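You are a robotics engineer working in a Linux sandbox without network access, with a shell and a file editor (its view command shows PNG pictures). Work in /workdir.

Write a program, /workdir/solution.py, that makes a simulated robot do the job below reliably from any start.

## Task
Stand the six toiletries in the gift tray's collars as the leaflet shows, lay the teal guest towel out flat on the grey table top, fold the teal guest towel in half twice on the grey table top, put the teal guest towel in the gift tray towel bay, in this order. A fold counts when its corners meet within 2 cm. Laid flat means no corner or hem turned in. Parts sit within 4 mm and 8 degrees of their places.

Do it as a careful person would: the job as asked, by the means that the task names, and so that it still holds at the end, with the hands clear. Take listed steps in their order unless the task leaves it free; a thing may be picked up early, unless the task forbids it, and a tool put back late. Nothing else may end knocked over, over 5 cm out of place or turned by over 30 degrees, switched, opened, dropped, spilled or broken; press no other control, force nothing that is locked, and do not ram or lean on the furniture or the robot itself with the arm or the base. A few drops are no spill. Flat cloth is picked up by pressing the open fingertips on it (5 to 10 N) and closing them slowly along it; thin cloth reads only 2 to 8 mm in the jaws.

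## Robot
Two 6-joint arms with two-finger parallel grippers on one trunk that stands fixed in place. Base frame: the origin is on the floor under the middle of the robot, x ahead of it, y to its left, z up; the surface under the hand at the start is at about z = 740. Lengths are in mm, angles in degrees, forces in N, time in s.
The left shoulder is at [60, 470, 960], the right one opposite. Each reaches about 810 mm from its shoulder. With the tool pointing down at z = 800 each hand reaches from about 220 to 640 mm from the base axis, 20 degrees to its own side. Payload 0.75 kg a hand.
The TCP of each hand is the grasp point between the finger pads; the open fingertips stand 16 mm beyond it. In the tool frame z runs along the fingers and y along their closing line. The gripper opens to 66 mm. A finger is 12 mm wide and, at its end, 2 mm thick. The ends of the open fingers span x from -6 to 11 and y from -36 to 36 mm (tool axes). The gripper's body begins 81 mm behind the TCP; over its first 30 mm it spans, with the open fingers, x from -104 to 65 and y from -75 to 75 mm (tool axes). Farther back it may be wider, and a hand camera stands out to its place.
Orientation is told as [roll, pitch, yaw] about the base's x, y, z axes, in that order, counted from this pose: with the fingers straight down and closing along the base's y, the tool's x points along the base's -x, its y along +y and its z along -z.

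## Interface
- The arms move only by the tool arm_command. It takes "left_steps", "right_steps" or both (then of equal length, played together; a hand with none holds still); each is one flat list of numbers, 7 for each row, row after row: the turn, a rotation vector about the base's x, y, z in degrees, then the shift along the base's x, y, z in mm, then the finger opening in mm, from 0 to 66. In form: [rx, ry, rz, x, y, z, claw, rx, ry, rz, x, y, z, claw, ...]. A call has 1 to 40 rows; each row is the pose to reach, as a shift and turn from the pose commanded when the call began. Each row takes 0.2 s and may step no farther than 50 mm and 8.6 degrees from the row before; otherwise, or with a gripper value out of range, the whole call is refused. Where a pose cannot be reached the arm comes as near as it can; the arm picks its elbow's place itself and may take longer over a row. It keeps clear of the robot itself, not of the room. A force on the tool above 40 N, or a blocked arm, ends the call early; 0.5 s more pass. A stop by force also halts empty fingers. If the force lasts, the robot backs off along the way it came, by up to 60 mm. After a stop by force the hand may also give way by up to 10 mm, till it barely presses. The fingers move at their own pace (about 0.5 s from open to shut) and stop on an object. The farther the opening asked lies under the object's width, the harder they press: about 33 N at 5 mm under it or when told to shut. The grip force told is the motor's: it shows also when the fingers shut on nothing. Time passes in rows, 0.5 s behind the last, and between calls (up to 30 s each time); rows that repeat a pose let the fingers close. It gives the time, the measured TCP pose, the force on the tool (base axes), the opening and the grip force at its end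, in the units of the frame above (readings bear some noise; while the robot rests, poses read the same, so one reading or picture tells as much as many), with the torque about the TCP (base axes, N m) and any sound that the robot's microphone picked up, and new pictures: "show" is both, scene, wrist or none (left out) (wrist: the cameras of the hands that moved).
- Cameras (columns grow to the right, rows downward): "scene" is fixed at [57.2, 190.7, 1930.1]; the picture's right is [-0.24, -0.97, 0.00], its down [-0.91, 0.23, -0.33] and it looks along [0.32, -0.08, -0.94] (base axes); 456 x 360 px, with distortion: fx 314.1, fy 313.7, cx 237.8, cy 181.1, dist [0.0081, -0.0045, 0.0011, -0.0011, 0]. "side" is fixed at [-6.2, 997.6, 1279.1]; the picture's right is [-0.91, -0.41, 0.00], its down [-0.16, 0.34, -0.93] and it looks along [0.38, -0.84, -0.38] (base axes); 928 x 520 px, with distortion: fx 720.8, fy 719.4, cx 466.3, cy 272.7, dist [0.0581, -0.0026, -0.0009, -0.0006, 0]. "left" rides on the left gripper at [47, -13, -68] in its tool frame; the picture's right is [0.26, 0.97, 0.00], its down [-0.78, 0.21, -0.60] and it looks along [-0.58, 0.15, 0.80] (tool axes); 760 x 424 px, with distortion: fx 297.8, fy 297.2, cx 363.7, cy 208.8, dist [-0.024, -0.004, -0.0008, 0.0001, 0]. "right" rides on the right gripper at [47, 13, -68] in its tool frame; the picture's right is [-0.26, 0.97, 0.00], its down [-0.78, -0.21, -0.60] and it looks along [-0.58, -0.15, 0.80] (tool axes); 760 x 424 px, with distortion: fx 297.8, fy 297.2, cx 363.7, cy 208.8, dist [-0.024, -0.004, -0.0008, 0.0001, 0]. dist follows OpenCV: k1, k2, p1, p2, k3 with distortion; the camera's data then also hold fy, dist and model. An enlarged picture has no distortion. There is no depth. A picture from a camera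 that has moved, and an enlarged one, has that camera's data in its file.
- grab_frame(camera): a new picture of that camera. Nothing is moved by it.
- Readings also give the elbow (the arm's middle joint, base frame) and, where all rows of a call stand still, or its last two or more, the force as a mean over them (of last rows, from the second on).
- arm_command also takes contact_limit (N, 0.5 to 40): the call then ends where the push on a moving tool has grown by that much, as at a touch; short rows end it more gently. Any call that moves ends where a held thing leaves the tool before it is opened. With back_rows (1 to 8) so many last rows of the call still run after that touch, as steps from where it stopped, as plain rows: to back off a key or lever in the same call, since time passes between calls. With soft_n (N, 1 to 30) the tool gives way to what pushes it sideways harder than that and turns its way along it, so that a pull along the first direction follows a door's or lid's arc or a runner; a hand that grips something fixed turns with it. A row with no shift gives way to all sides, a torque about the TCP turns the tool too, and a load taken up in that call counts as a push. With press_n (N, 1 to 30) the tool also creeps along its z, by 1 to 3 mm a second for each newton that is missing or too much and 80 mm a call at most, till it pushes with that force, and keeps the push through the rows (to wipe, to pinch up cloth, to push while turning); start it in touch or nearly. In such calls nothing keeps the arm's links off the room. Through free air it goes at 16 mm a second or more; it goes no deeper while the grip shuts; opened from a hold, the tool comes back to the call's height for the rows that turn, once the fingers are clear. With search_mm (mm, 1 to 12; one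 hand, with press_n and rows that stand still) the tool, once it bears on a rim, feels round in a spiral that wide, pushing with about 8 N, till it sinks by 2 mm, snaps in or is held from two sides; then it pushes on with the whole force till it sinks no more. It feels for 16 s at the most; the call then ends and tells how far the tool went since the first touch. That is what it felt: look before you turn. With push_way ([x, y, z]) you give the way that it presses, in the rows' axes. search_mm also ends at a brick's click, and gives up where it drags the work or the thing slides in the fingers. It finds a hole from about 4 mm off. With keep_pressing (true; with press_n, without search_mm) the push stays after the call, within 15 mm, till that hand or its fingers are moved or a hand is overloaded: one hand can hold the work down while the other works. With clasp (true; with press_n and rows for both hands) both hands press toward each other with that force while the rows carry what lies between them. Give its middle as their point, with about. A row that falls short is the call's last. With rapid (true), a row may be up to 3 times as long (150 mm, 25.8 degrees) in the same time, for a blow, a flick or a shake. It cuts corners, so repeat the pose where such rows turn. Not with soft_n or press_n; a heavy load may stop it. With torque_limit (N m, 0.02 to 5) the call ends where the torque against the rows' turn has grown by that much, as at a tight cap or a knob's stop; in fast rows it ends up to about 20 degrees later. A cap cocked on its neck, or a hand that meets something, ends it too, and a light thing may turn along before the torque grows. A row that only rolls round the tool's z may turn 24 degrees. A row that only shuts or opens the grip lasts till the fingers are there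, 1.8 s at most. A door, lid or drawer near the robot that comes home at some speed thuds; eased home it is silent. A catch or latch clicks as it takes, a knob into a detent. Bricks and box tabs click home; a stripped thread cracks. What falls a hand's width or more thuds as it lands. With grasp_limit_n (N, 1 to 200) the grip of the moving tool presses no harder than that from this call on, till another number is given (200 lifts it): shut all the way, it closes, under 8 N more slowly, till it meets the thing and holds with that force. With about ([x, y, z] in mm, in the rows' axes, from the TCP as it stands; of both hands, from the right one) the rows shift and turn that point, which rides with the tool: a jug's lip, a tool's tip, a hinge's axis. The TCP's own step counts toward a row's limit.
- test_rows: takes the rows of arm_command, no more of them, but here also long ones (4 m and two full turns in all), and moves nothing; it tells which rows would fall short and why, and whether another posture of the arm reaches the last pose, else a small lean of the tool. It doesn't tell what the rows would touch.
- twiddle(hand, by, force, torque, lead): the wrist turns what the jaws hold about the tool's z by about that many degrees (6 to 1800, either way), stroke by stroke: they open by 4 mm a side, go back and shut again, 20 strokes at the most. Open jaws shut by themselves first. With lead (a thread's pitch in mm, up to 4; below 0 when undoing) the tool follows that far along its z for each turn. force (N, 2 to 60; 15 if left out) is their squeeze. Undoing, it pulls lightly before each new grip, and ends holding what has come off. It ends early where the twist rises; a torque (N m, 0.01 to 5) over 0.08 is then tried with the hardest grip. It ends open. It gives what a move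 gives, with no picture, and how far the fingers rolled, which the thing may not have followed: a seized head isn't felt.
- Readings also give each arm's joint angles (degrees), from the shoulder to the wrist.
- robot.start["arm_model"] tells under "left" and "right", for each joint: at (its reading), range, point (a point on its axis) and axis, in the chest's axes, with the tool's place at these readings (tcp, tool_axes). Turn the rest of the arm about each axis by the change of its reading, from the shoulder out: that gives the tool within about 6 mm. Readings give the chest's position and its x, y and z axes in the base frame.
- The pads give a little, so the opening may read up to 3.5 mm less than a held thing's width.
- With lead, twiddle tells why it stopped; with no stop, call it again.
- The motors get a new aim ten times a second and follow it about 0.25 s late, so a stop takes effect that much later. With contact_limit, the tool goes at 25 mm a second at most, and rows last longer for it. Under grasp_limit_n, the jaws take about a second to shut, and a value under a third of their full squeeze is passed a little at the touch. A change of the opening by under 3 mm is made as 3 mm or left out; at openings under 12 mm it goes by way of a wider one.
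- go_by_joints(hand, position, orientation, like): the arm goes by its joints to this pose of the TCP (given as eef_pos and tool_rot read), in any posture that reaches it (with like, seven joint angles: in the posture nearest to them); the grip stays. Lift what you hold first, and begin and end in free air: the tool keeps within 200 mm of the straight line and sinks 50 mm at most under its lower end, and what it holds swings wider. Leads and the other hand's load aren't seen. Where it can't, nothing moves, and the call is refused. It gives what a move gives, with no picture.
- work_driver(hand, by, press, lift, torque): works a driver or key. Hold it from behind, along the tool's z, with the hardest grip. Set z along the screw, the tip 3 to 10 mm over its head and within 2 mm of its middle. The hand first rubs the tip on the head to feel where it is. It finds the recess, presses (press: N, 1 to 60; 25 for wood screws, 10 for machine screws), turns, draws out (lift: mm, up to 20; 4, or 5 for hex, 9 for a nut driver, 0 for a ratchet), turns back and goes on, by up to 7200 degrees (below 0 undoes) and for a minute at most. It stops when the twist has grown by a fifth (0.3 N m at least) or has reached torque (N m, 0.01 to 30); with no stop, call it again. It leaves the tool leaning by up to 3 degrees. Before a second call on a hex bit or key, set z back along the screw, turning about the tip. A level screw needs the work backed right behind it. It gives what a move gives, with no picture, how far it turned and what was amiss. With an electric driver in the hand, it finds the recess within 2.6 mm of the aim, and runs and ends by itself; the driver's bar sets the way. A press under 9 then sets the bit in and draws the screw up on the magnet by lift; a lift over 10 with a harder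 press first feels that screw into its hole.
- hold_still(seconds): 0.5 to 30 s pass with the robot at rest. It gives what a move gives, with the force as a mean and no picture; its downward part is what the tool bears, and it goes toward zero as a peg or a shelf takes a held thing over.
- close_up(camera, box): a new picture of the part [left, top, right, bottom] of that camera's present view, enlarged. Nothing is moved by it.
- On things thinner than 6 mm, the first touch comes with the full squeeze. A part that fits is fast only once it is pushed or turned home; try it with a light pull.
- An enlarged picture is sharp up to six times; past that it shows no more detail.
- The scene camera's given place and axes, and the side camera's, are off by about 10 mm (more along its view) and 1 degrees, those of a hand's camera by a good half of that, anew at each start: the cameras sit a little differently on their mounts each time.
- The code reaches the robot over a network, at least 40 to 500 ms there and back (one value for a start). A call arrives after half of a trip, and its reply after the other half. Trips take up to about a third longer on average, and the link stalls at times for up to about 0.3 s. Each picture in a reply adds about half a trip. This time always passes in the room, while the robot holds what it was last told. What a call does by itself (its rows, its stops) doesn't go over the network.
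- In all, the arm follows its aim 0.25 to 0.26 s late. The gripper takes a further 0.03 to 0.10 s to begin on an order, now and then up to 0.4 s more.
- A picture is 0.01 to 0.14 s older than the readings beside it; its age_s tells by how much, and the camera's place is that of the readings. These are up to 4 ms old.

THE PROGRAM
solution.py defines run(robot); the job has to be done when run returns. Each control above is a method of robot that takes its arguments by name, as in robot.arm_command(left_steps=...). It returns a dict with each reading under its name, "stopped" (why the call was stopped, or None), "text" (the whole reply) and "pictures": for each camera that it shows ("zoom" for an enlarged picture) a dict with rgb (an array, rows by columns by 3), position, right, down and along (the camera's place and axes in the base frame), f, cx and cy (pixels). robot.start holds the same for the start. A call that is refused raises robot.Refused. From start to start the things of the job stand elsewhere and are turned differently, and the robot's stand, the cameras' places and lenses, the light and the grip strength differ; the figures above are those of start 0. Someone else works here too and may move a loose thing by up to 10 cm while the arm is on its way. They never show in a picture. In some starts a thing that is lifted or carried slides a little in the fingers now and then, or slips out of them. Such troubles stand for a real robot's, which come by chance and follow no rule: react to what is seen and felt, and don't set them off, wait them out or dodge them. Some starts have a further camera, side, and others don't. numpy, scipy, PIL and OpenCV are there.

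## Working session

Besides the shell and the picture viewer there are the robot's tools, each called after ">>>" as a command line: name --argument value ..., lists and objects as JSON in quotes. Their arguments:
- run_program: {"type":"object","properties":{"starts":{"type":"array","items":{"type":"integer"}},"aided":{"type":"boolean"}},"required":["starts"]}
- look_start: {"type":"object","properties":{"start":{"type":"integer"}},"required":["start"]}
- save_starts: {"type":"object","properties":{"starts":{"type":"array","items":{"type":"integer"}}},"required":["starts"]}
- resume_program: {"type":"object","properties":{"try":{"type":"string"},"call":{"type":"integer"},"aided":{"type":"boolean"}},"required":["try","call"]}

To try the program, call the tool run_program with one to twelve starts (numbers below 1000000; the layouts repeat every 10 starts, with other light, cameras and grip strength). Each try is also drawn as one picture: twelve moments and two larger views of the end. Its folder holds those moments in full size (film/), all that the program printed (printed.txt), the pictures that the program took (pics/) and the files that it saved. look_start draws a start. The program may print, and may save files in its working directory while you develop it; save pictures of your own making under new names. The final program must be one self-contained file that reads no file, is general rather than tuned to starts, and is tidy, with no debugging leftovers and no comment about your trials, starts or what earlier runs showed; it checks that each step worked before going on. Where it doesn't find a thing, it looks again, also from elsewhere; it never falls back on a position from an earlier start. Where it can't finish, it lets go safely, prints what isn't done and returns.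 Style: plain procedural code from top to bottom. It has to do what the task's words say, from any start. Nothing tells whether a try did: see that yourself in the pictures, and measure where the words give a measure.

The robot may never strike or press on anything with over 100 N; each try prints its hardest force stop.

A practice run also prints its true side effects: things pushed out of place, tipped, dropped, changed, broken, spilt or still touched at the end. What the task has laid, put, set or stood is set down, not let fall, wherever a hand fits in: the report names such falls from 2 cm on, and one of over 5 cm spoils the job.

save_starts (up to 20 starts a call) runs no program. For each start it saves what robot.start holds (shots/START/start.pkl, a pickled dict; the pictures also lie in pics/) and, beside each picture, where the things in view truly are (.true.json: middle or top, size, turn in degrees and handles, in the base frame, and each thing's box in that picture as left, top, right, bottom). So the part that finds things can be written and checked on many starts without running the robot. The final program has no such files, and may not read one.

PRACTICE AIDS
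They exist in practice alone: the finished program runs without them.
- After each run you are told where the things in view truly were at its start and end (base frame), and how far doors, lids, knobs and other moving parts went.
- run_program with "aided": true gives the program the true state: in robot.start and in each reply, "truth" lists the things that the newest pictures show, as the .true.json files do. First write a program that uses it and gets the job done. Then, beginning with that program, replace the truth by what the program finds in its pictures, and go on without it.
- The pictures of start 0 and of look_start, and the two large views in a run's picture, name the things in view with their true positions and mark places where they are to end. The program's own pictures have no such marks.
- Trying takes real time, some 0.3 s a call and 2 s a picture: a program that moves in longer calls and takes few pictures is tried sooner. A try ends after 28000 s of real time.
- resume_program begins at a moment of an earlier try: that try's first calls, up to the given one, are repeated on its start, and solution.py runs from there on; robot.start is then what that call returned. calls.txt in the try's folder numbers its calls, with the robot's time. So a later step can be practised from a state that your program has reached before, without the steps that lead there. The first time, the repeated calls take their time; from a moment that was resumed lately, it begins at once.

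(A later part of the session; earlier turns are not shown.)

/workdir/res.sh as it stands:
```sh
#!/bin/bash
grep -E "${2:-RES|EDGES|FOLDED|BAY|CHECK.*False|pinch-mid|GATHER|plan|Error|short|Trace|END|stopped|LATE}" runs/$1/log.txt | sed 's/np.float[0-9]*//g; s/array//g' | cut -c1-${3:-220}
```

View /workdir/v/a.png

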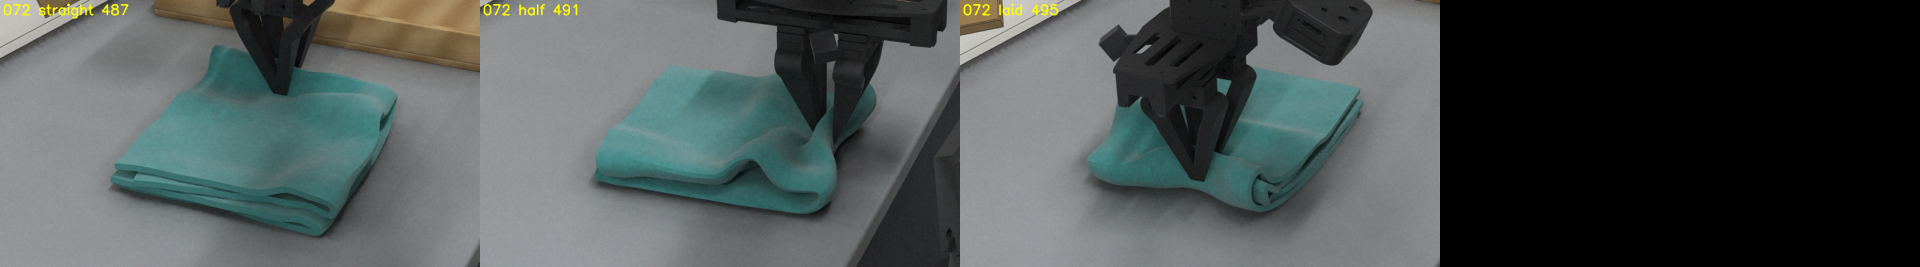

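```bash
cd /workdir && wc -l src/* && cat src/l_run.py && cat exp/f1.py && cat mk.py
```

```text
   268 src/a_motion.py
   268 src/b_vision.py
   116 src/c_tray.py
   246 src/d_things.py
   114 src/e_room.py
   173 src/f_survey.py
   423 src/g_items.py
   112 src/h_cloth.py
   241 src/i_hold.py
   175 src/j_flat.py
   228 src/k_fold.py
    78 src/l_run.py
  2442 total


# ---------------------------------------------------------------- the job

TOWEL_STEPS = ["lay the towel out flat", "fold the towel in half", "fold the towel in half again", "put the towel in its bay"]


def empty_hands():
    """Set down whatever either hand still holds."""
    for hand in HANDS:
        if hand in S["held"]:
            set_down(hand)
        elif has_cloth(hand):
            put_down(hand)


def pack_towel():
    """Take the towel through its steps, checking its outline before each. A step that leaves it as it was is
    tried again; one that spoils it, or that keeps failing, leads back to laying it flat."""
    S.update(towel=at(S["heap"].mean(0), TABLE) if len(S["heap"]) else np.array([400, 0, TABLE]), heap=np.empty((0, 3)))
    find_table_edges()
    park("left")
    choose_place()
    failures = 0
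    for _ in range(40):
        if S["towel steps"] < 2:
            S["towel steps"] = 0
            loop, hems = lay_flat(least=int(failures > 1))
            S["towel steps"] = 1
            worked = fold_once(loop, hems)
        else:
            folds = S["towel steps"] - 1
            loop = survey_towel(2 * folds)[1]
            if failures > 2 or not lies_folded(loop, folds):
                S["towel steps"], failures = 0, 0
                continue
            worked = fold_again(loop) if folds == 1 else put_in(loop) and lies_in_bay()
        empty_hands()
        S["towel steps"] += bool(worked)
        failures = 0 if worked else failures + 1
        if S["towel steps"] == len(TOWEL_STEPS):
            return
    raise GiveUp("the towel does not come to lie folded in its bay")


def stand_clear():
    """End with both hands empty, open and out of the way."""
    try:
        empty_hands()
        set_claws({hand: 66 for hand in HANDS})
        for hand in HANDS:
            park(hand)
    except (GiveUp, S["robot"].Refused):
        move({hand: [raised(hand_pose(hand), TABLE + 200)] for hand in HANDS if hand not in S["held"]})


def run(robot):
    S.clear()
    S.update({"leaflet": None, "item": {}, "heap": np.empty((0, 3)), "collar": {name: name for name in ITEMS},
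              "packed": [], "ruled out": [], "failed poses": [], "misses": [],
              "towel steps": 0, "laid": 0.0, "dice": np.random.default_rng(0)})
    set_up_arms(robot)
    set_up_cameras(robot)
    learn_balance(view_of("scene", robot.start["pictures"]["scene"]))
    try:
        learn_the_rig()
        take_stock()
        read_leaflet()
        for name in ITEMS:
            pack(name)
        pack_towel()
        for name in ITEMS:
            check_collars([name])
    except (GiveUp, robot.Refused) as trouble:
        print("Stopped:", trouble)
    stand_clear()
    undone = ["stand the %s in its collar" % name for name in ITEMS if name not in S["packed"]] + TOWEL_STEPS[S["towel steps"]:]
    print("Not done: " + "; ".join(undone) if undone else "All done.")
import re
LIMIT=4200
class Late(Exception): pass
def elapsed(): return time.time()-S['robot'].t0
def CC(): return tc(False)[S['order']]
def spread():
    C=tc(False)[:,:2]; return round(float(np.linalg.norm(C[:,None]-C,axis=2).max()),1)
def plies(tag):
    C=CC(); o=S.get('ABCD',[0,1,2,3]); log('RES'+tag,'spread',spread(),'ABCD',(C[o]-at(C.mean(0),TABLE)).round().astype(int).tolist(),C.mean(0)[:2].round().tolist(),[(h[0],hand_pose(h)[0].round().tolist(),opening(h)) for h in HANDS if hand_pose(h)[0][2]<TABLE+230])
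def wrapf(name,after=None,before=None):
    G=globals(); f=G[name]
    def w(*a,**k):
        if before: before(*a,**k)
        r=f(*a,**k)
        if after: after(r,*a,**k)
        return r
    G[name]=w
def caller(n=0):
    f=sys._getframe(1)
    while f.f_code.co_name in('w','together_','gathered'): f=f.f_back
    return f.f_code.co_name
PICS=[False]
def pict(tag,hand):
    if PICS[0]:
        p=hand_pose(hand)[0]; tc(); c=true("towel")["centre"]; side(tag,((c[0]-110,c[0]+110),(c[1]-120,c[1]+120),(TABLE,p[2]+20)))
    else: tc()
def spy_all():
    spy_cloth()
    def late(*a,**k):
        if elapsed()>LIMIT: raise Late()
    wrapf('survey_towel',before=late); wrapf('pick',before=late)
    def rig(r):
        log('tray',S['tray'][0],tpose('tray'))
        for h in HANDS: log(h,S['arm'][h]['offsets'],S['camera'][h]['error'])
    wrapf('learn_the_rig',rig); wrapf('read_leaflet',lambda r:log('COLLAR',S['collar'],S['robot'].n))
    wrapf('pack',before=lambda n:(log('=====',n),mark()))
    wrapf('check_collars',lambda r,names:log('CHECK',names,[n in S['packed'] for n in names]))
    wrapf('find_table_edges',lambda r:log('EDGES',S['near edge'],S['left edge'],'tray',S['tray'][0],tpose('tray')))
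    def flat(r,**k):
        C=tc(False); order=S['order']=[np.linalg.norm(C-h['ends'][0]['point'],axis=1).argmin() for h in r[1]]
        log('RES0',S['robot'].n,round(elapsed()),true('towel').get('lies_open'),C[order].round().astype(int).tolist()); dump()
    wrapf('lay_flat',flat,lambda **k:log('===== flatten',k))
    for n in ('fold_once','fold_again','put_in','lies_in_bay','take_crease','scoop'): wrapf(n,lambda r,*a,n=n:log('RESULT',n,r,S['robot'].n,round(elapsed())))
    def folded(r,loop,folds):
        ex=np.sort(cv2.minAreaRect(loop[:,:2].astype(np.float32))[1])-[146,351/folds]; C=CC()[:,:2]; KEEP[-1].update(tag='F%d'%folds,order=S['order'])
        log('FOLDED',folds,r,ex,round(area_of(loop)*2*folds,2),bool(oblong(loop)))
        if folds==1:
            z=CC()[:,2]; S['ABCD']=[2,1,0,3] if z[2]+z[3]>z[0]+z[1] else [1,2,3,0]
            log('RES1 far-near',C[3]-C[0],C[2]-C[1],'z',CC()[:,2].round())
        else: plies('2')
        dump()
    wrapf('lies_folded',folded)
    wrapf('drape',before=lambda t,paths:log('   plan',t[0],bearing(t[1][:,0]),[[round(np.degrees(np.arcsin(abs(q[1][2,1])))) for q in p[5:]] for p in paths.values()]))
    def gathered(r,s,p):
        who=caller(2); log('   GATHER',who,p,r,[(h[0],opening(h)) for h in s])
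        if who=='take_crease':
            C=CC(); log('   pinch-mid',[(h[0],(S['aim'][h][0]-(C[S['ABCD'][::3]].mean(0) if len(s)==1 else C[[0,3] if h=='left' else [1,2]].mean(0)))[:2]) for h in s])
        if who=='scoop': pict('scooped','right'); plies('scooped')
    wrapf('gather',gathered); wrapf('come_down',before=lambda g,*a:S.update(aim=dict(g)))
    wrapf('touch_cloth',lambda r,g,sp,gape,n:n==4 and (pict('down','right'),plies('down')))
    wrapf('gather',before=lambda s,p:p==8 and S.get('towel steps')==3 and (pict('rolled','right'),plies('rolled')))
    def leaving(hands,ahead):
        if len(hands)==1: pict('laid',list(hands)[0]); plies('laid')
    wrapf('leave_crease',before=leaving)
    def bay(r):
        plies('3'); tt=true('tray'); log('BAY',r,placed(inverse(S['tray']),CC()).round().tolist(),placed(inverse(S['tray']),np.array(true('towel')['centre'])),S['tray'][0],tpose('tray')); mark()
    wrapf('lies_in_bay',bay)
    G=globals(); tg=together
    def together_(*st,**k):
        if caller(2)=='drape' and len(st[0])==1 and len(st)>5:
            tc(); plies('hang')
            if PICS[0]==2:
                for a,b in ((0,2),(2,4),(4,6)): tg(*st[a:b],**k); pict('s%d'%b,'left'); plies('s%d'%b)
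                st=st[6:]
        if caller(2)=='put_in' and PICS[0]:
            ys=np.array([placed(inverse(S['tray']),q['right'][0])[1] for q in st]); k0=0
            for y in (260,120,10):
                k1=int((ys>y).sum()); tg(*st[k0:k1],**k); k0=k1; pict('y%d'%y,'right'); plies('y%d'%y)
            st=st[k0:]
        tg(*st,**k)
    G['together']=together_
real_run=run
def run(robot):
    robot=Proxy(robot); spy_all()
    try: real_run(robot)
    except Late: log('LATE')
    except Exception: log(traceback.format_exc()); print('failed')
    log('END',robot.n,round(elapsed())); dump(); save_state('state.pkl')
import sys,glob
src=''.join(open(f).read() for f in sorted(glob.glob('/workdir/src/[a-z]_*.py')))
if len(sys.argv)>1: src+=open('/workdir/exp/dev_tail.py').read()+''.join(open(f).read() for f in sys.argv[1:] if f!='-')
compile(src,'solution.py','exec'); open('/workdir/solution.py','w').write(src); print(len(src.splitlines()),'lines')
```

```bash
cd /workdir && cat src/k_fold.py
```

```text
# ---------------------------------------------------------------- draping cloth that hangs by its crease
# A course lists the stages of the crease as (x in the frame where it is to lie, height, greatest lean of the hand).
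# The more the hand leans, the less the plies slide on each other.

LEANS = (68, 60, 52, 44, 36, 28, 22, 14, 0)
ONTO_TABLE = [(-160, 154, 68), (-100, 124, 68), (-65, 87, 68), (-24, 32, 68), (0, 14, 68)]


def over_edge(distance):
    """The course that lowers the cloth beyond the table's edge, that far off, and draws it in over that edge."""
    start = [(-50, 180, 0), (-50, 60, 0), (10, 40, 22), (50, 30, 44), (130, 30, 60), (220, 30, 60)]
    return [(x - distance, z, lean) for x, z, lean in start] + [(x, 14, 52) for x in np.linspace(290 - distance, 0, 5)]


def can_be(hand, pose, points):
    return slack(hand, pose) > 3 and trunk_gap(hand, pose) > 0 and clearance(pose, hand_boxes(None, 12), points) > 12


def drape_path(hand, pose, source, target, course, points):
    """The poses in which a hand lifts the crease from the frame source and takes it through the course.
    Gives (cost, poses); the cost is infinite if the arm cannot follow."""
    point, axes = chain(inverse(source), pose)
    spin = wrap(bearing(target[1][:, 0]) - bearing(source[1][:, 0]))

    def stage(middle, lean, share=1.0):
        return chain((middle, turn(Z * spin * share) @ source[1]), (point, turn(Y * lean * share) @ axes))

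    leans, middles = [], [placed(target, np.array([x, 0, z])) for x, z, _ in course]
    for middle, (_, _, most) in zip(middles, course):
        leans.append(next((lean for lean in LEANS if lean <= most and can_be(hand, stage(middle, lean), points)), None))
        if leans[-1] is None:
            return np.inf, None
    lifted = raised(source, middles[0][2] + 20)[0]
    path = ([stage(lifted + share * (middles[0] + 20 * Z - lifted), leans[0], share) for share in np.linspace(0, 1, 5)]
            + [stage(middle, lean) for middle, lean in zip(middles, leans)])
    smooth = np.abs(np.diff([read_joints(hand, pose) for pose in path], axis=0)).max() < 75
    cost = np.mean([most - lean for (_, _, most), lean in zip(course, leans)])
    return cost if smooth and all(can_be(hand, pose, points) for pose in path[:5]) else np.inf, path


def plan_drape(poses, targets):
    """For hands at these poses, the best of the (cost, frame, course) targets, as (frame, paths); None if there is none."""
    points, best = obstacles(heap=False), (np.inf, None)
    middle = np.mean([point for point, _ in poses.values()], axis=0)
    line = np.cross(Z, poses["left"][0] - poses["right"][0]) if len(poses) > 1 else poses["left"][1][:, 1]
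    for cost, target, course in sorted(targets, key=lambda entry: entry[0]):
        yaw, paths, total = min(bearing(line), bearing(-line), key=lambda yaw: abs(wrap(yaw - bearing(target[1][:, 0])))), {}, cost
        total += abs(wrap(yaw - bearing(target[1][:, 0]))) / 45
        for hand in sorted(poses, reverse=True):
            if total < best[0]:
                more, paths[hand] = drape_path(hand, poses[hand], (middle, turn(Z * yaw)), target, course, points)
                total += more
        best = min(best, (total, (target, paths)), key=lambda entry: entry[0])
    return best[1]


def free_places(yaws, xs, ys, reach, half_width):
    """The frames, of these, at which cloth of that size can be drawn down on the bare table."""
    points = obstacles(heap=False)
    points, corners = points[points[:, 2] < TABLE + 45], block((-reach - 8, 10), (-half_width, half_width), (0,))
    frames = [level_pose(values) for values in block(xs, ys, yaws)]
    return [frame for frame in frames if placed(frame, corners)[:, 0].min() > S["near edge"] + 5
            and not (np.abs(placed(inverse(frame), points)[:, :2] + [reach / 2 + 8, 0]) < [reach / 2 + 32, half_width + 15]).all(1).any()]


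def leave_crease(hands, ahead):
    """Open the leaning hands with their leading fingers at rest, and take them off the cloth that trails behind them."""
    poses = {hand: hand_pose(hand) for hand in hands}
    backs = {hand: -axes[:, 1] * np.sign(axes[:, 1] @ ahead) for hand, (_, axes) in poses.items()}
    together(*({hand: shifted(hand, 3.7 * row * back) for hand, back in backs.items()} for row in range(1, 5)), widen=8)
    together(*({hand: (point + 16 * ahead + height * Z, axes) for hand, (point, axes) in poses.items()} for height in (30, 100)), pace=14)


def drape(target, paths):
    """Follow the paths and let the crease go; tells whether the hands kept it till then."""
    stages = [dict(zip(paths, poses)) for poses in zip(*paths.values())]
    together(*stages[:5], pace=20, rest=6)
    S["towel"] = at(placed(target, -75 * X), TABLE)
    if not all(has_cloth(hand) for hand in paths):
        return False
    together(*stages[5:], pace=16)
    kept = all(has_cloth(hand) for hand in paths)
    leave_crease(paths, target[1][:, 0])
    return kept


# ---------------------------------------------------------------- folding

def take_crease(poses, ends, gape, plies):
    """Look closely at each hand's two ends of the cloth, and pinch it up midway between them; tells whether it was caught."""
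    goals, push = dict(poses), 4 + 3 * plies
    for hand in HANDS:
        S["arm"][hand]["claw"] = gape
        if hand not in poses:
            park(hand)
    for i in (0, 1):
        views = {hand: (point + 0.6 * axes[:, 1] * (axes[:, 1] @ (ends[hand][i]["point"] - point)) + 38 * Z, axes)
                 for hand, (point, axes) in poses.items()}
        if i:
            together(views, pace=30)
        for hand in poses:
            if not i:
                travel(hand, within_reach(hand, views[hand]), pace=42)
            seen = sight_vertex(hand, ends[hand][i], TABLE + PLY * (plies - 0.3))
            if seen is None:
                return False
            goals[hand] = goals[hand][0] + (seen - ends[hand][i]["point"]) / 2 + 1.5 * (plies - 1) * Z, goals[hand][1]
    together({hand: raised(goal, TABLE + 40) for hand, goal in goals.items()}, pace=30)
    come_down(goals, gape, plies, push)
    return gather({hand: 0 * X for hand in poses}, push)


def fold(poses, ends, gape, plies, targets):
    """Lift the cloth by the line midway between its ends, so that the halves hang together, and draw it down at
    one of the targets. Tells whether it got there."""
    if not plan_drape(poses, targets) or not take_crease(poses, ends, gape, plies):
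        return False
    poses = {hand: hand_pose(hand) for hand in poses}
    if len(poses) > 1:
        taut = 3 * unit(poses["left"][0] - poses["right"][0])
        poses = {hand: (point + SIDE[hand] * taut, axes) for hand, (point, axes) in poses.items()}
    together({hand: (point + 45 * Z, axes) for hand, (point, axes) in poses.items()}, pace=12)
    plan = plan_drape(poses, targets)
    return bool(plan) and drape(*plan)


def fold_once(loop, hems):
    """Fold the flat towel in half, its long hems on each other; tells whether that was carried through."""
    places = free_places((0, 170, 180, 190), np.arange(335, 456, 15), np.arange(35, 141, 15), 138, 178)
    targets = [(abs(wrap(bearing(axes[:, 0]), 180)) / 4 + length(point - [410, 110, TABLE]) / 30, (point, axes), ONTO_TABLE)
               for point, axes in places]
    return fold(side_hold(loop, hems), dict(left=hems[3]["ends"], right=hems[1]["ends"][::-1]), 40.0, 1, targets)


def fold_again(loop):
    """Fold the doubled towel end on end, and lay it in line with the towel bay, where the right hand can take its
    crease; tells whether that was carried through."""
    hems = oblong(loop)
    ends, sides = [midway(loop, hem) for hem in hems[1::2]], [midway(loop, hem) for hem in hems[::2]]
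    along, middle = unit(ends[1]["point"] - ends[0]["point"]), (sides[0]["point"] + sides[1]["point"]) / 2
    middle += along * (((ends[0]["point"] + ends[1]["point"]) / 2 - middle) @ along)
    park("right")
    options, lane = pinches("left", dict(point=middle, inward=np.cross(along, Z)), 0, ALONG), placed(S["tray"], BAY * X)[0]
    targets = []
    for point, axes in free_places((-90,), lane + np.arange(-90, 61, 30), np.arange(10, 131, 20), 175, 80):
        costs = [min([cost for cost, _ in scoops(dict(point=point + shift, inward=Y))] + [np.inf]) for shift in (12 * X, -12 * X - 20 * Y)]
        targets.append((max(costs) / 2 + abs(point[0] - lane) / 10, (point, axes), over_edge(S["left edge"] - point[1])))
    return bool(options) and fold(dict(left=options[0][1]), dict(left=ends), 60.0, 2, targets)


def lies_folded(loop, folds):
    """Whether the outline is that of the towel after so many folds, with no ply standing out."""
    excess = np.sort(cv2.minAreaRect(loop[:, :2].astype(np.float32))[1]) - [TOWEL[0] / 2, TOWEL[1] / folds]
    return (-22 < excess).all() and (excess < 24).all() and bool(oblong(loop) if folds == 1 else hems_of(loop))


# ---------------------------------------------------------------- into the tray

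SCOOP_BITE, SCOOP_HEIGHT = 42.0, 18.0  # where the inner finger presses on the four plies


def scoops(spot):
    """The poses in which the right hand can take the folded towel by this spot on its crease, the best first."""
    for dip in (40, 33):
        options = [(cost + 40 - dip, pose) for cost, pose in pinches("right", spot, SCOOP_BITE - 8, SQUARE_ON, dip)]
        if options and pinches("right", spot, SCOOP_BITE - 30, SQUARE_ON[::3], 17):
            return options
    return []


def scoop(spot, axes):
    """Take all four plies by their crease. The hand rolls toward these axes while it closes, so that the outer
    finger stays on the table and gets under the plies. Tells whether they were caught."""
    jaws = unit(axes[:, 1] * [1, 1, 0]) * np.sign(axes[:, 1] @ spot["inward"])
    steepest = np.degrees(np.arcsin(abs(axes[2, 1])))

    def rolled(inner, width):
        dip, hinge = min(np.degrees(np.arcsin(SCOOP_HEIGHT / width)), steepest), np.cross(jaws, Z)
        return inner - turn(hinge * dip) @ jaws * width / 2, turn(hinge * (dip - steepest)) @ axes

    point, start = rolled(spot["point"] + SCOOP_BITE * spot["inward"] + SCOOP_HEIGHT * Z, 62)
    if not touch_cloth(dict(right=(point - 7 * Z, start)), dict(right=spot), 62.0, 4):
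        return False
    inner = hand_pose("right")[0] + 31 * start[:, 1] * np.sign(start[:, 1] @ jaws)
    go("right", *(rolled(inner, width) for width in range(58, 25, -4)), widen=-4, press_n=8, push_way=[0, 0, -1])
    return gather(dict(right=jaws), 8)


def bay_path(pose, way):
    """The poses in which the right hand, from this one, draws the towel that trails behind it from that bearing
    along the table, over the tray's rim and into the towel bay."""
    point, axes = pose
    start = placed(inverse(S["tray"]), point)[1]
    in_line = np.clip(300, start - 110, start - 30)
    corners = [at(point, TABLE + 18)] + [placed(S["tray"], np.array([BAY - 4, y, z])) for y, z in (
        (in_line, 24), (min(in_line - 30, 270), 56), (0, 52), (-50, 36), (-70, 24))]
    tail, path = point - 105 * heading(way), [(corners[0], axes)]
    for first, last in zip(corners, corners[1:]):
        for spot in np.linspace(first, last, int(length(last - first) / 30) + 2)[1:]:
            tail = spot - 105 * heading(bearing(spot - tail))
            path.append((spot, turn(Z * wrap(bearing(spot - tail) - way)) @ axes))
    return path


def put_in(loop):
    """Take the folded towel by its crease and draw it into the towel bay; tells whether it was taken."""
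    park("left")
    regain_tray()
    hem, points = max(hems_of(loop), key=lambda hem: hem["inward"][1]), obstacles(heap=False)
    spot, way = midway(loop, hem), bearing(-hem["inward"])
    options = [pose for _, pose in scoops(spot) if all(
        slack("right", here) > 0 and clearance(here, hand_boxes(None, 12), points) > 1 for here in bay_path(pose, way)[1:])]
    if not options or not scoop(spot, options[0][1]):
        return False
    together(*(dict(right=pose) for pose in bay_path(hand_pose("right"), way)), pace=16)
    leave_crease(["right"], -S["tray"][1][:, 1])
    S["towel"] = at(placed(S["tray"], BAY * X), TABLE)
    return True


def lies_in_bay():
    """Whether the towel, seen from above, lies within the towel bay and has a quarter of its size."""
    regain_tray()
    cells = MAP_LOW + 2.0 * np.argwhere(towel_map([look("right")], TABLE + 28, 2.0))
    cells = placed(inverse(S["tray"]), np.insert(cells, 2, TABLE, axis=1))
    return 0.17 < 4 * len(cells) / np.prod(TOWEL) < 0.34 and (np.abs(cells[:, :2] - [BAY, 0]) < [103, 138]).all()
```

```bash
cd /workdir && cat exp/r3.py && cat mkq.sh && cat dev.py && ./res.sh 072_start11 . 220 | tail -60
```

```text
def drape(target, paths):
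    st=[dict(zip(paths,p)) for p in zip(*paths.values())]
    together(*st[:5],pace=20,rest=6); tc(); plies('hang')
    together(*st[5:],pace=16); pict('straight','left'); plies('straight')
    pivot=placed(target,-PRM['L']*X); point,axes=st[-1]['left']
    ring_=[dict(left=(pivot+turn(Z*a)@(point-pivot),turn(Z*a)@axes)) for a in np.arange(-15,-181,-15)]
    pts=obstacles(heap=False); log('   plan turn',[(round(slack('left',q['left'])),round(trunk_gap('left',q['left']))) for q in ring_])
    together(*ring_[:6],pace=16); pict('half','left'); plies('half')
    together(*ring_[6:],pace=16)
    leave_crease(paths,-target[1][:,0]); S['towel']=at(pivot,TABLE); return True
def fold_again(loop):
    hems = oblong(loop)
    ends, sides = [midway(loop, hem) for hem in hems[1::2]], [midway(loop, hem) for hem in hems[::2]]
    along, middle = unit(ends[1]["point"] - ends[0]["point"]), (sides[0]["point"] + sides[1]["point"]) / 2
    middle += along * (((ends[0]["point"] + ends[1]["point"]) / 2 - middle) @ along) + PRM['offset']*unit(sides[1]["point"] - sides[0]["point"])
    park("right")
    options = pinches("left", dict(point=middle, inward=np.cross(along, Z)), 0, ALONG)
    t=level_pose(PRM['target']); c=over_edge(S["left edge"] - t[0][1]); c=c[:-2]+[(c[-2][0],14,22),(0,12,0)]
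    return fold(dict(left=options[0][1]), dict(left=ends), PRM['gape'], 2, [(0,t,c)])
def run(robot):
    robot=Proxy(robot); resume(robot); spy_all(); PICS[0]=True; log(PRM)
    S.update({'towel steps':2,'near edge':228.,'left edge':748.})
    try:
        views=[look(h) for h in HANDS]; loop=outline_of(towel_map(views,TABLE+PLY,2.0),MAP_LOW,2.0); KEEP.append({})
        lies_folded(loop,1); fold_again(loop); S['towel steps']=3
        loop=survey_towel(4)[1]; lies_folded(loop,2); put_in(loop); lies_in_bay()
    except Exception: log(traceback.format_exc()); print('failed')
    log('END',robot.n); dump(); save_state('state.pkl')
#!/bin/bash
echo "PRM=dict($2)" > exp/prm.py; python3 mk.py exp/f1.py exp/prm.py exp/$1.py
import pickle,types,sys,glob,time
exec(''.join(open(f).read() for f in sorted(glob.glob('/workdir/src/[a-y]_*.py'))))
np.set_printoptions(suppress=True,linewidth=200,precision=2)
def tr(r,name):
    for t in r.get('truth') or []:
        if t['name']==name: return t
def boot(start):
    rb=types.SimpleNamespace(start=start); set_up_arms(rb); set_up_cameras(rb); return rb
def draw(view,sets,k=1):
    im=np.clip(view['rgb'],0,255).astype(np.uint8)[...,::-1].copy()
    if k!=1: im=cv2.resize(im,None,fx=k,fy=k,interpolation=cv2.INTER_CUBIC)
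    for P,c in sets:
        if len(P)==0: continue
        for u in (project(view,P)+.5)*k-.5:
            if np.abs(u).max()<5000: cv2.circle(im,(int(u[0]*16),int(u[1]*16)),12,c,-1,cv2.LINE_AA,4)
    return im
from mont import mont
NAMES={'bath foam':'small bath foam bottle','soap':'rose soap carton','shower gel':'small shower gel bottle','bath oil':'bath oil vial','lip balm':'lip balm stick','body butter':'body butter jar','towel':'teal guest towel','tray':'gift tray','leaflet':'gift set leaflet'}
def load(run):
    K,s=pickle.load(open(f'/workdir/runs/{run}/keep.pkl','rb')); S.clear(); S.update(s)
    for k in K:
        k['raw']=k['u8'].astype(np.float32); k['rgb']=k['raw']*S['camera'][k['name']]['balance'].astype(np.float32)
    return K
import json
def state(run):
    S.clear(); S.update(pickle.load(open(f'/workdir/runs/{run}/state.pkl','rb')))
def pic(run,f,name=None,op=None):
    p=json.load(open(f'/workdir/runs/{run}/pics/{f}.json')); p['rgb']=cv2.imread(f'/workdir/runs/{run}/pics/{f}.png')[...,::-1].copy()
    v=view_of(name or f.split('_')[1],p)
    if op is not None: v['opening']=op
    return v
#475 t=768 real=14 move<together<together_<come_down l n=4 [487.2 138.8 751.5] F=[ 1.3 -3.7  4.1] o=60.0 g=0.1    
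#476 t=769 real=18 press<come_down<w<take_crease l n=5 [489.3 137.3 743.4] F=[-1.5 -0.1 11.7] o=59.8 g=0.0 {'press_n': 10, 'push_way': [0, 0, -1]}   
#477 t=773 real=31 press<gather<w<w l n=10 [491.7 135.8 743.8] F=[-8.   6.4 13. ] o=8.8 g=30.5 {'press_n': 10, 'push_way': [0, 0, -1]}   
#478 t=774 real=34 set_claws<gather<w<w l n=2 [491.7 135.7 743.8] F=[-8.2  5.7 12.3] o=8.8 g=30.8    
   GATHER take_crease 10 True [('l', 8.8)]
   pinch-mid [('l', ([-68.2,   3.1]))]
RESULT take_crease True 478 34
#479 t=775 real=40 move<together<together_<fold l n=4 [484.8 141.1 766.6] F=[ 8.8 -7.2 -6.2] o=8.8 g=30.2    
   plan [385. -10. 740.] -90.0 [[1, 1, 21, 43, 59, 59, 51, 51, 51, 21, 1]]
#480 t=784 real=63 move<together<together_<drape l n=40 [400.4 701.8 947.3] F=[-9.3 -7.8 -2.8] o=8.8 g=30.4    
#481 t=787 real=72 move<together<together_<drape l n=11 [386.3 794.4 944.7] F=[-8.8 -9.8 -3.4] o=8.8 g=30.4    
#482 grab_frame scene tc<drape<w<fold<fold_again
REShang spread 66.4 ABCD [[3, -29, 62], [9, -12, 55], [-8, 5, 51], [-4, 37, 62]] [456.0, 804.0] [('l', [386.0, 794.0, 945.0], 8.8)]
#483 grab_frame scene tc<together_<drape<w<fold
REShang spread 69.0 ABCD [[-1, -31, 63], [7, -14, 56], [-7, 6, 51], [0, 38, 61]] [457.0, 794.0] [('l', [386.0, 794.0, 945.0], 8.8)]
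#484 t=796 real=102 move<together<together_<drape l n=40 [385.8 403.1 760.3] F=[-6.8  6.1  4.3] o=8.2 g=29.1    
#485 t=802 real=127 move<together<together_<drape l n=28 [390.   -1.6 755.2] F=[-8.9 16.6  6.4] o=7.9 g=27.3    
#486 grab_frame scene tc<pict<drape<w<fold
#487 close_up side look<look_<side<pict<drape
SNAP straight [[452, 144, 759], [435, 150, 753], [454, 145, 749], [452, 138, 743]] open 0.23 top 781.0
RESstraight spread 20.8 ABCD [[4, -6, 3], [6, 1, 9], [-13, 6, 13], [4, 0, 19]] [448.0, 144.0] [('l', [390.0, -2.0, 755.0], 7.9)]
   plan turn [(12, 123), (18, 84), (23, 51), (28, 26), (29, 11), (26, 6), (23, 13), (22, 12), (21, 13), (22, 30), (24, 62), (26, 107)]
#488 grab_frame scene tc<together_<drape<w<fold
REShang spread 20.8 ABCD [[4, -6, 3], [6, 0, 9], [-13, 6, 13], [4, -1, 19]] [448.0, 144.0] [('l', [390.0, -2.0, 755.0], 7.9)]
#489 t=808 real=147 move<together<together_<drape l n=18 [261.7 104.9 755.7] F=[ 3.2 -8.3 -1.3] o=7.6 g=26.5    
#490 grab_frame scene tc<pict<drape<w<fold
#491 close_up side look<look_<side<pict<drape
SNAP half [[413, 54, 759], [418, 71, 753], [414, 51, 749], [407, 53, 743]] open 0.23 top 783.0
REShalf spread 21.1 ABCD [[-6, -4, 3], [1, -6, 9], [5, 14, 13], [0, -3, 19]] [413.0, 57.0] [('l', [262.0, 105.0, 756.0], 7.6)]
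#492 grab_frame scene tc<together_<drape<w<fold
REShang spread 21.1 ABCD [[-6, -4, 3], [1, -6, 9], [5, 14, 13], [0, -3, 19]] [413.0, 57.0] [('l', [262.0, 105.0, 756.0], 7.6)]
#493 t=812 real=172 move<together<together_<drape l n=18 [381.4 229.5 752.4] F=[-8.   4.5  6. ] o=7.5 g=26.5    
#494 grab_frame scene tc<pict<leaving<w<drape
#495 close_up side look<look_<side<pict<leaving
SNAP laid [[331, 84, 759], [347, 79, 753], [328, 84, 749], [329, 92, 743]] open 0.23 top 782.0
RESlaid spread 22.2 ABCD [[-5, 7, 3], [-6, -1, 9], [13, -6, 13], [-3, -1, 19]] [334.0, 85.0] [('l', [381.0, 230.0, 752.0], 7.5)]
#496 t=814 real=181 move<together<together_<leave_crease l n=4 [384.7 217.9 751.7] F=[-6.5  7.4  6.5] o=31.3 g=0.1    
#497 t=817 real=186 move<together<together_<leave_crease l n=8 [379.7 244.  847.7] F=[-0.7 -0.1 -5.4] o=31.5 g=0.1    
RESULT fold_again True 497 186
#498 t=818 real=186 move<stand_off<survey_towel<survey_ l n=1 [381.1 244.5 880.9] F=[-1.3  0.1 -6.7] o=65.5 g=0.1 r n=1 [ 288.  -492.2 1042.8] F=[0.2 0.1 0.2] o=66.0 g=0.1    
#499 t=822 real=189 move<travel<stand_off l n=16 [ 326.7  396.9 1134.6] F=[ 0.7  0.4 -5.2] o=65.5 g=0.1    
#500 t=826 real=191 move<travel<stand_off r n=15 [ 329.8 -180.2 1124.8] F=[-8.8 -7.4 -9.2] o=66.0 g=0.0    
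#501 grab_frame left look<look_<survey_towel<survey_<w
#502 grab_frame right look<look_<survey_towel<survey_<w
SHOW  [[334, 62, 759], [350, 58, 753], [331, 62, 749], [332, 70, 743]] open 0.25 top 776.0 hems [(144, 4), (177, 12), (132, 5), (185, 4)]
MARK  502
FOLDED 2 True [ 8.3 11.1] 1.03 False
RES2 spread 21.6 ABCD [[-5, 7, 3], [-6, -1, 9], [13, -5, 13], [-3, -1, 19]] [337.0, 63.0] []
#503 t=830 real=196 move<travel<park l n=15 [ 293.8  489.1 1041.4] F=[6.2 0.6 3.9] o=65.5 g=0.1    
#504 t=833 real=198 move<travel<regain_tray r n=11 [ 298.8 -284.8 1070. ] F=[7.  5.5 4. ] o=66.0 g=0.0    
#505 grab_frame right look<look_<regain_tray<put_in<w
RESULT put_in False 505 199
#506 t=835 real=200 move<travel<regain_tray r n=1 [ 297.3 -284.6 1065.7] F=[5.7 6.4 4.1] o=66.0 g=0.0    
#507 grab_frame right look<look_<regain_tray<lies_in_bay<w
#508 grab_frame right look<look_<lies_in_bay<w<w
RESULT lies_in_bay False 508 203
RES3 spread 21.6 ABCD [[-5, 7, 3], [-6, -1, 9], [13, -5, 13], [-3, -1, 19]] [337.0, 63.0] []
BAY False [[-58.0, 318.0, 13.0], [-77.0, 322.0, 9.0], [-76.0, 331.0, 3.0], [-74.0, 322.0, 19.0]] [ -5.4 410.1  13.1] [ 409.3 -260.1  739.7] [ 413. -260.  755.  -90.    0.]
MARK  508
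END 508
```

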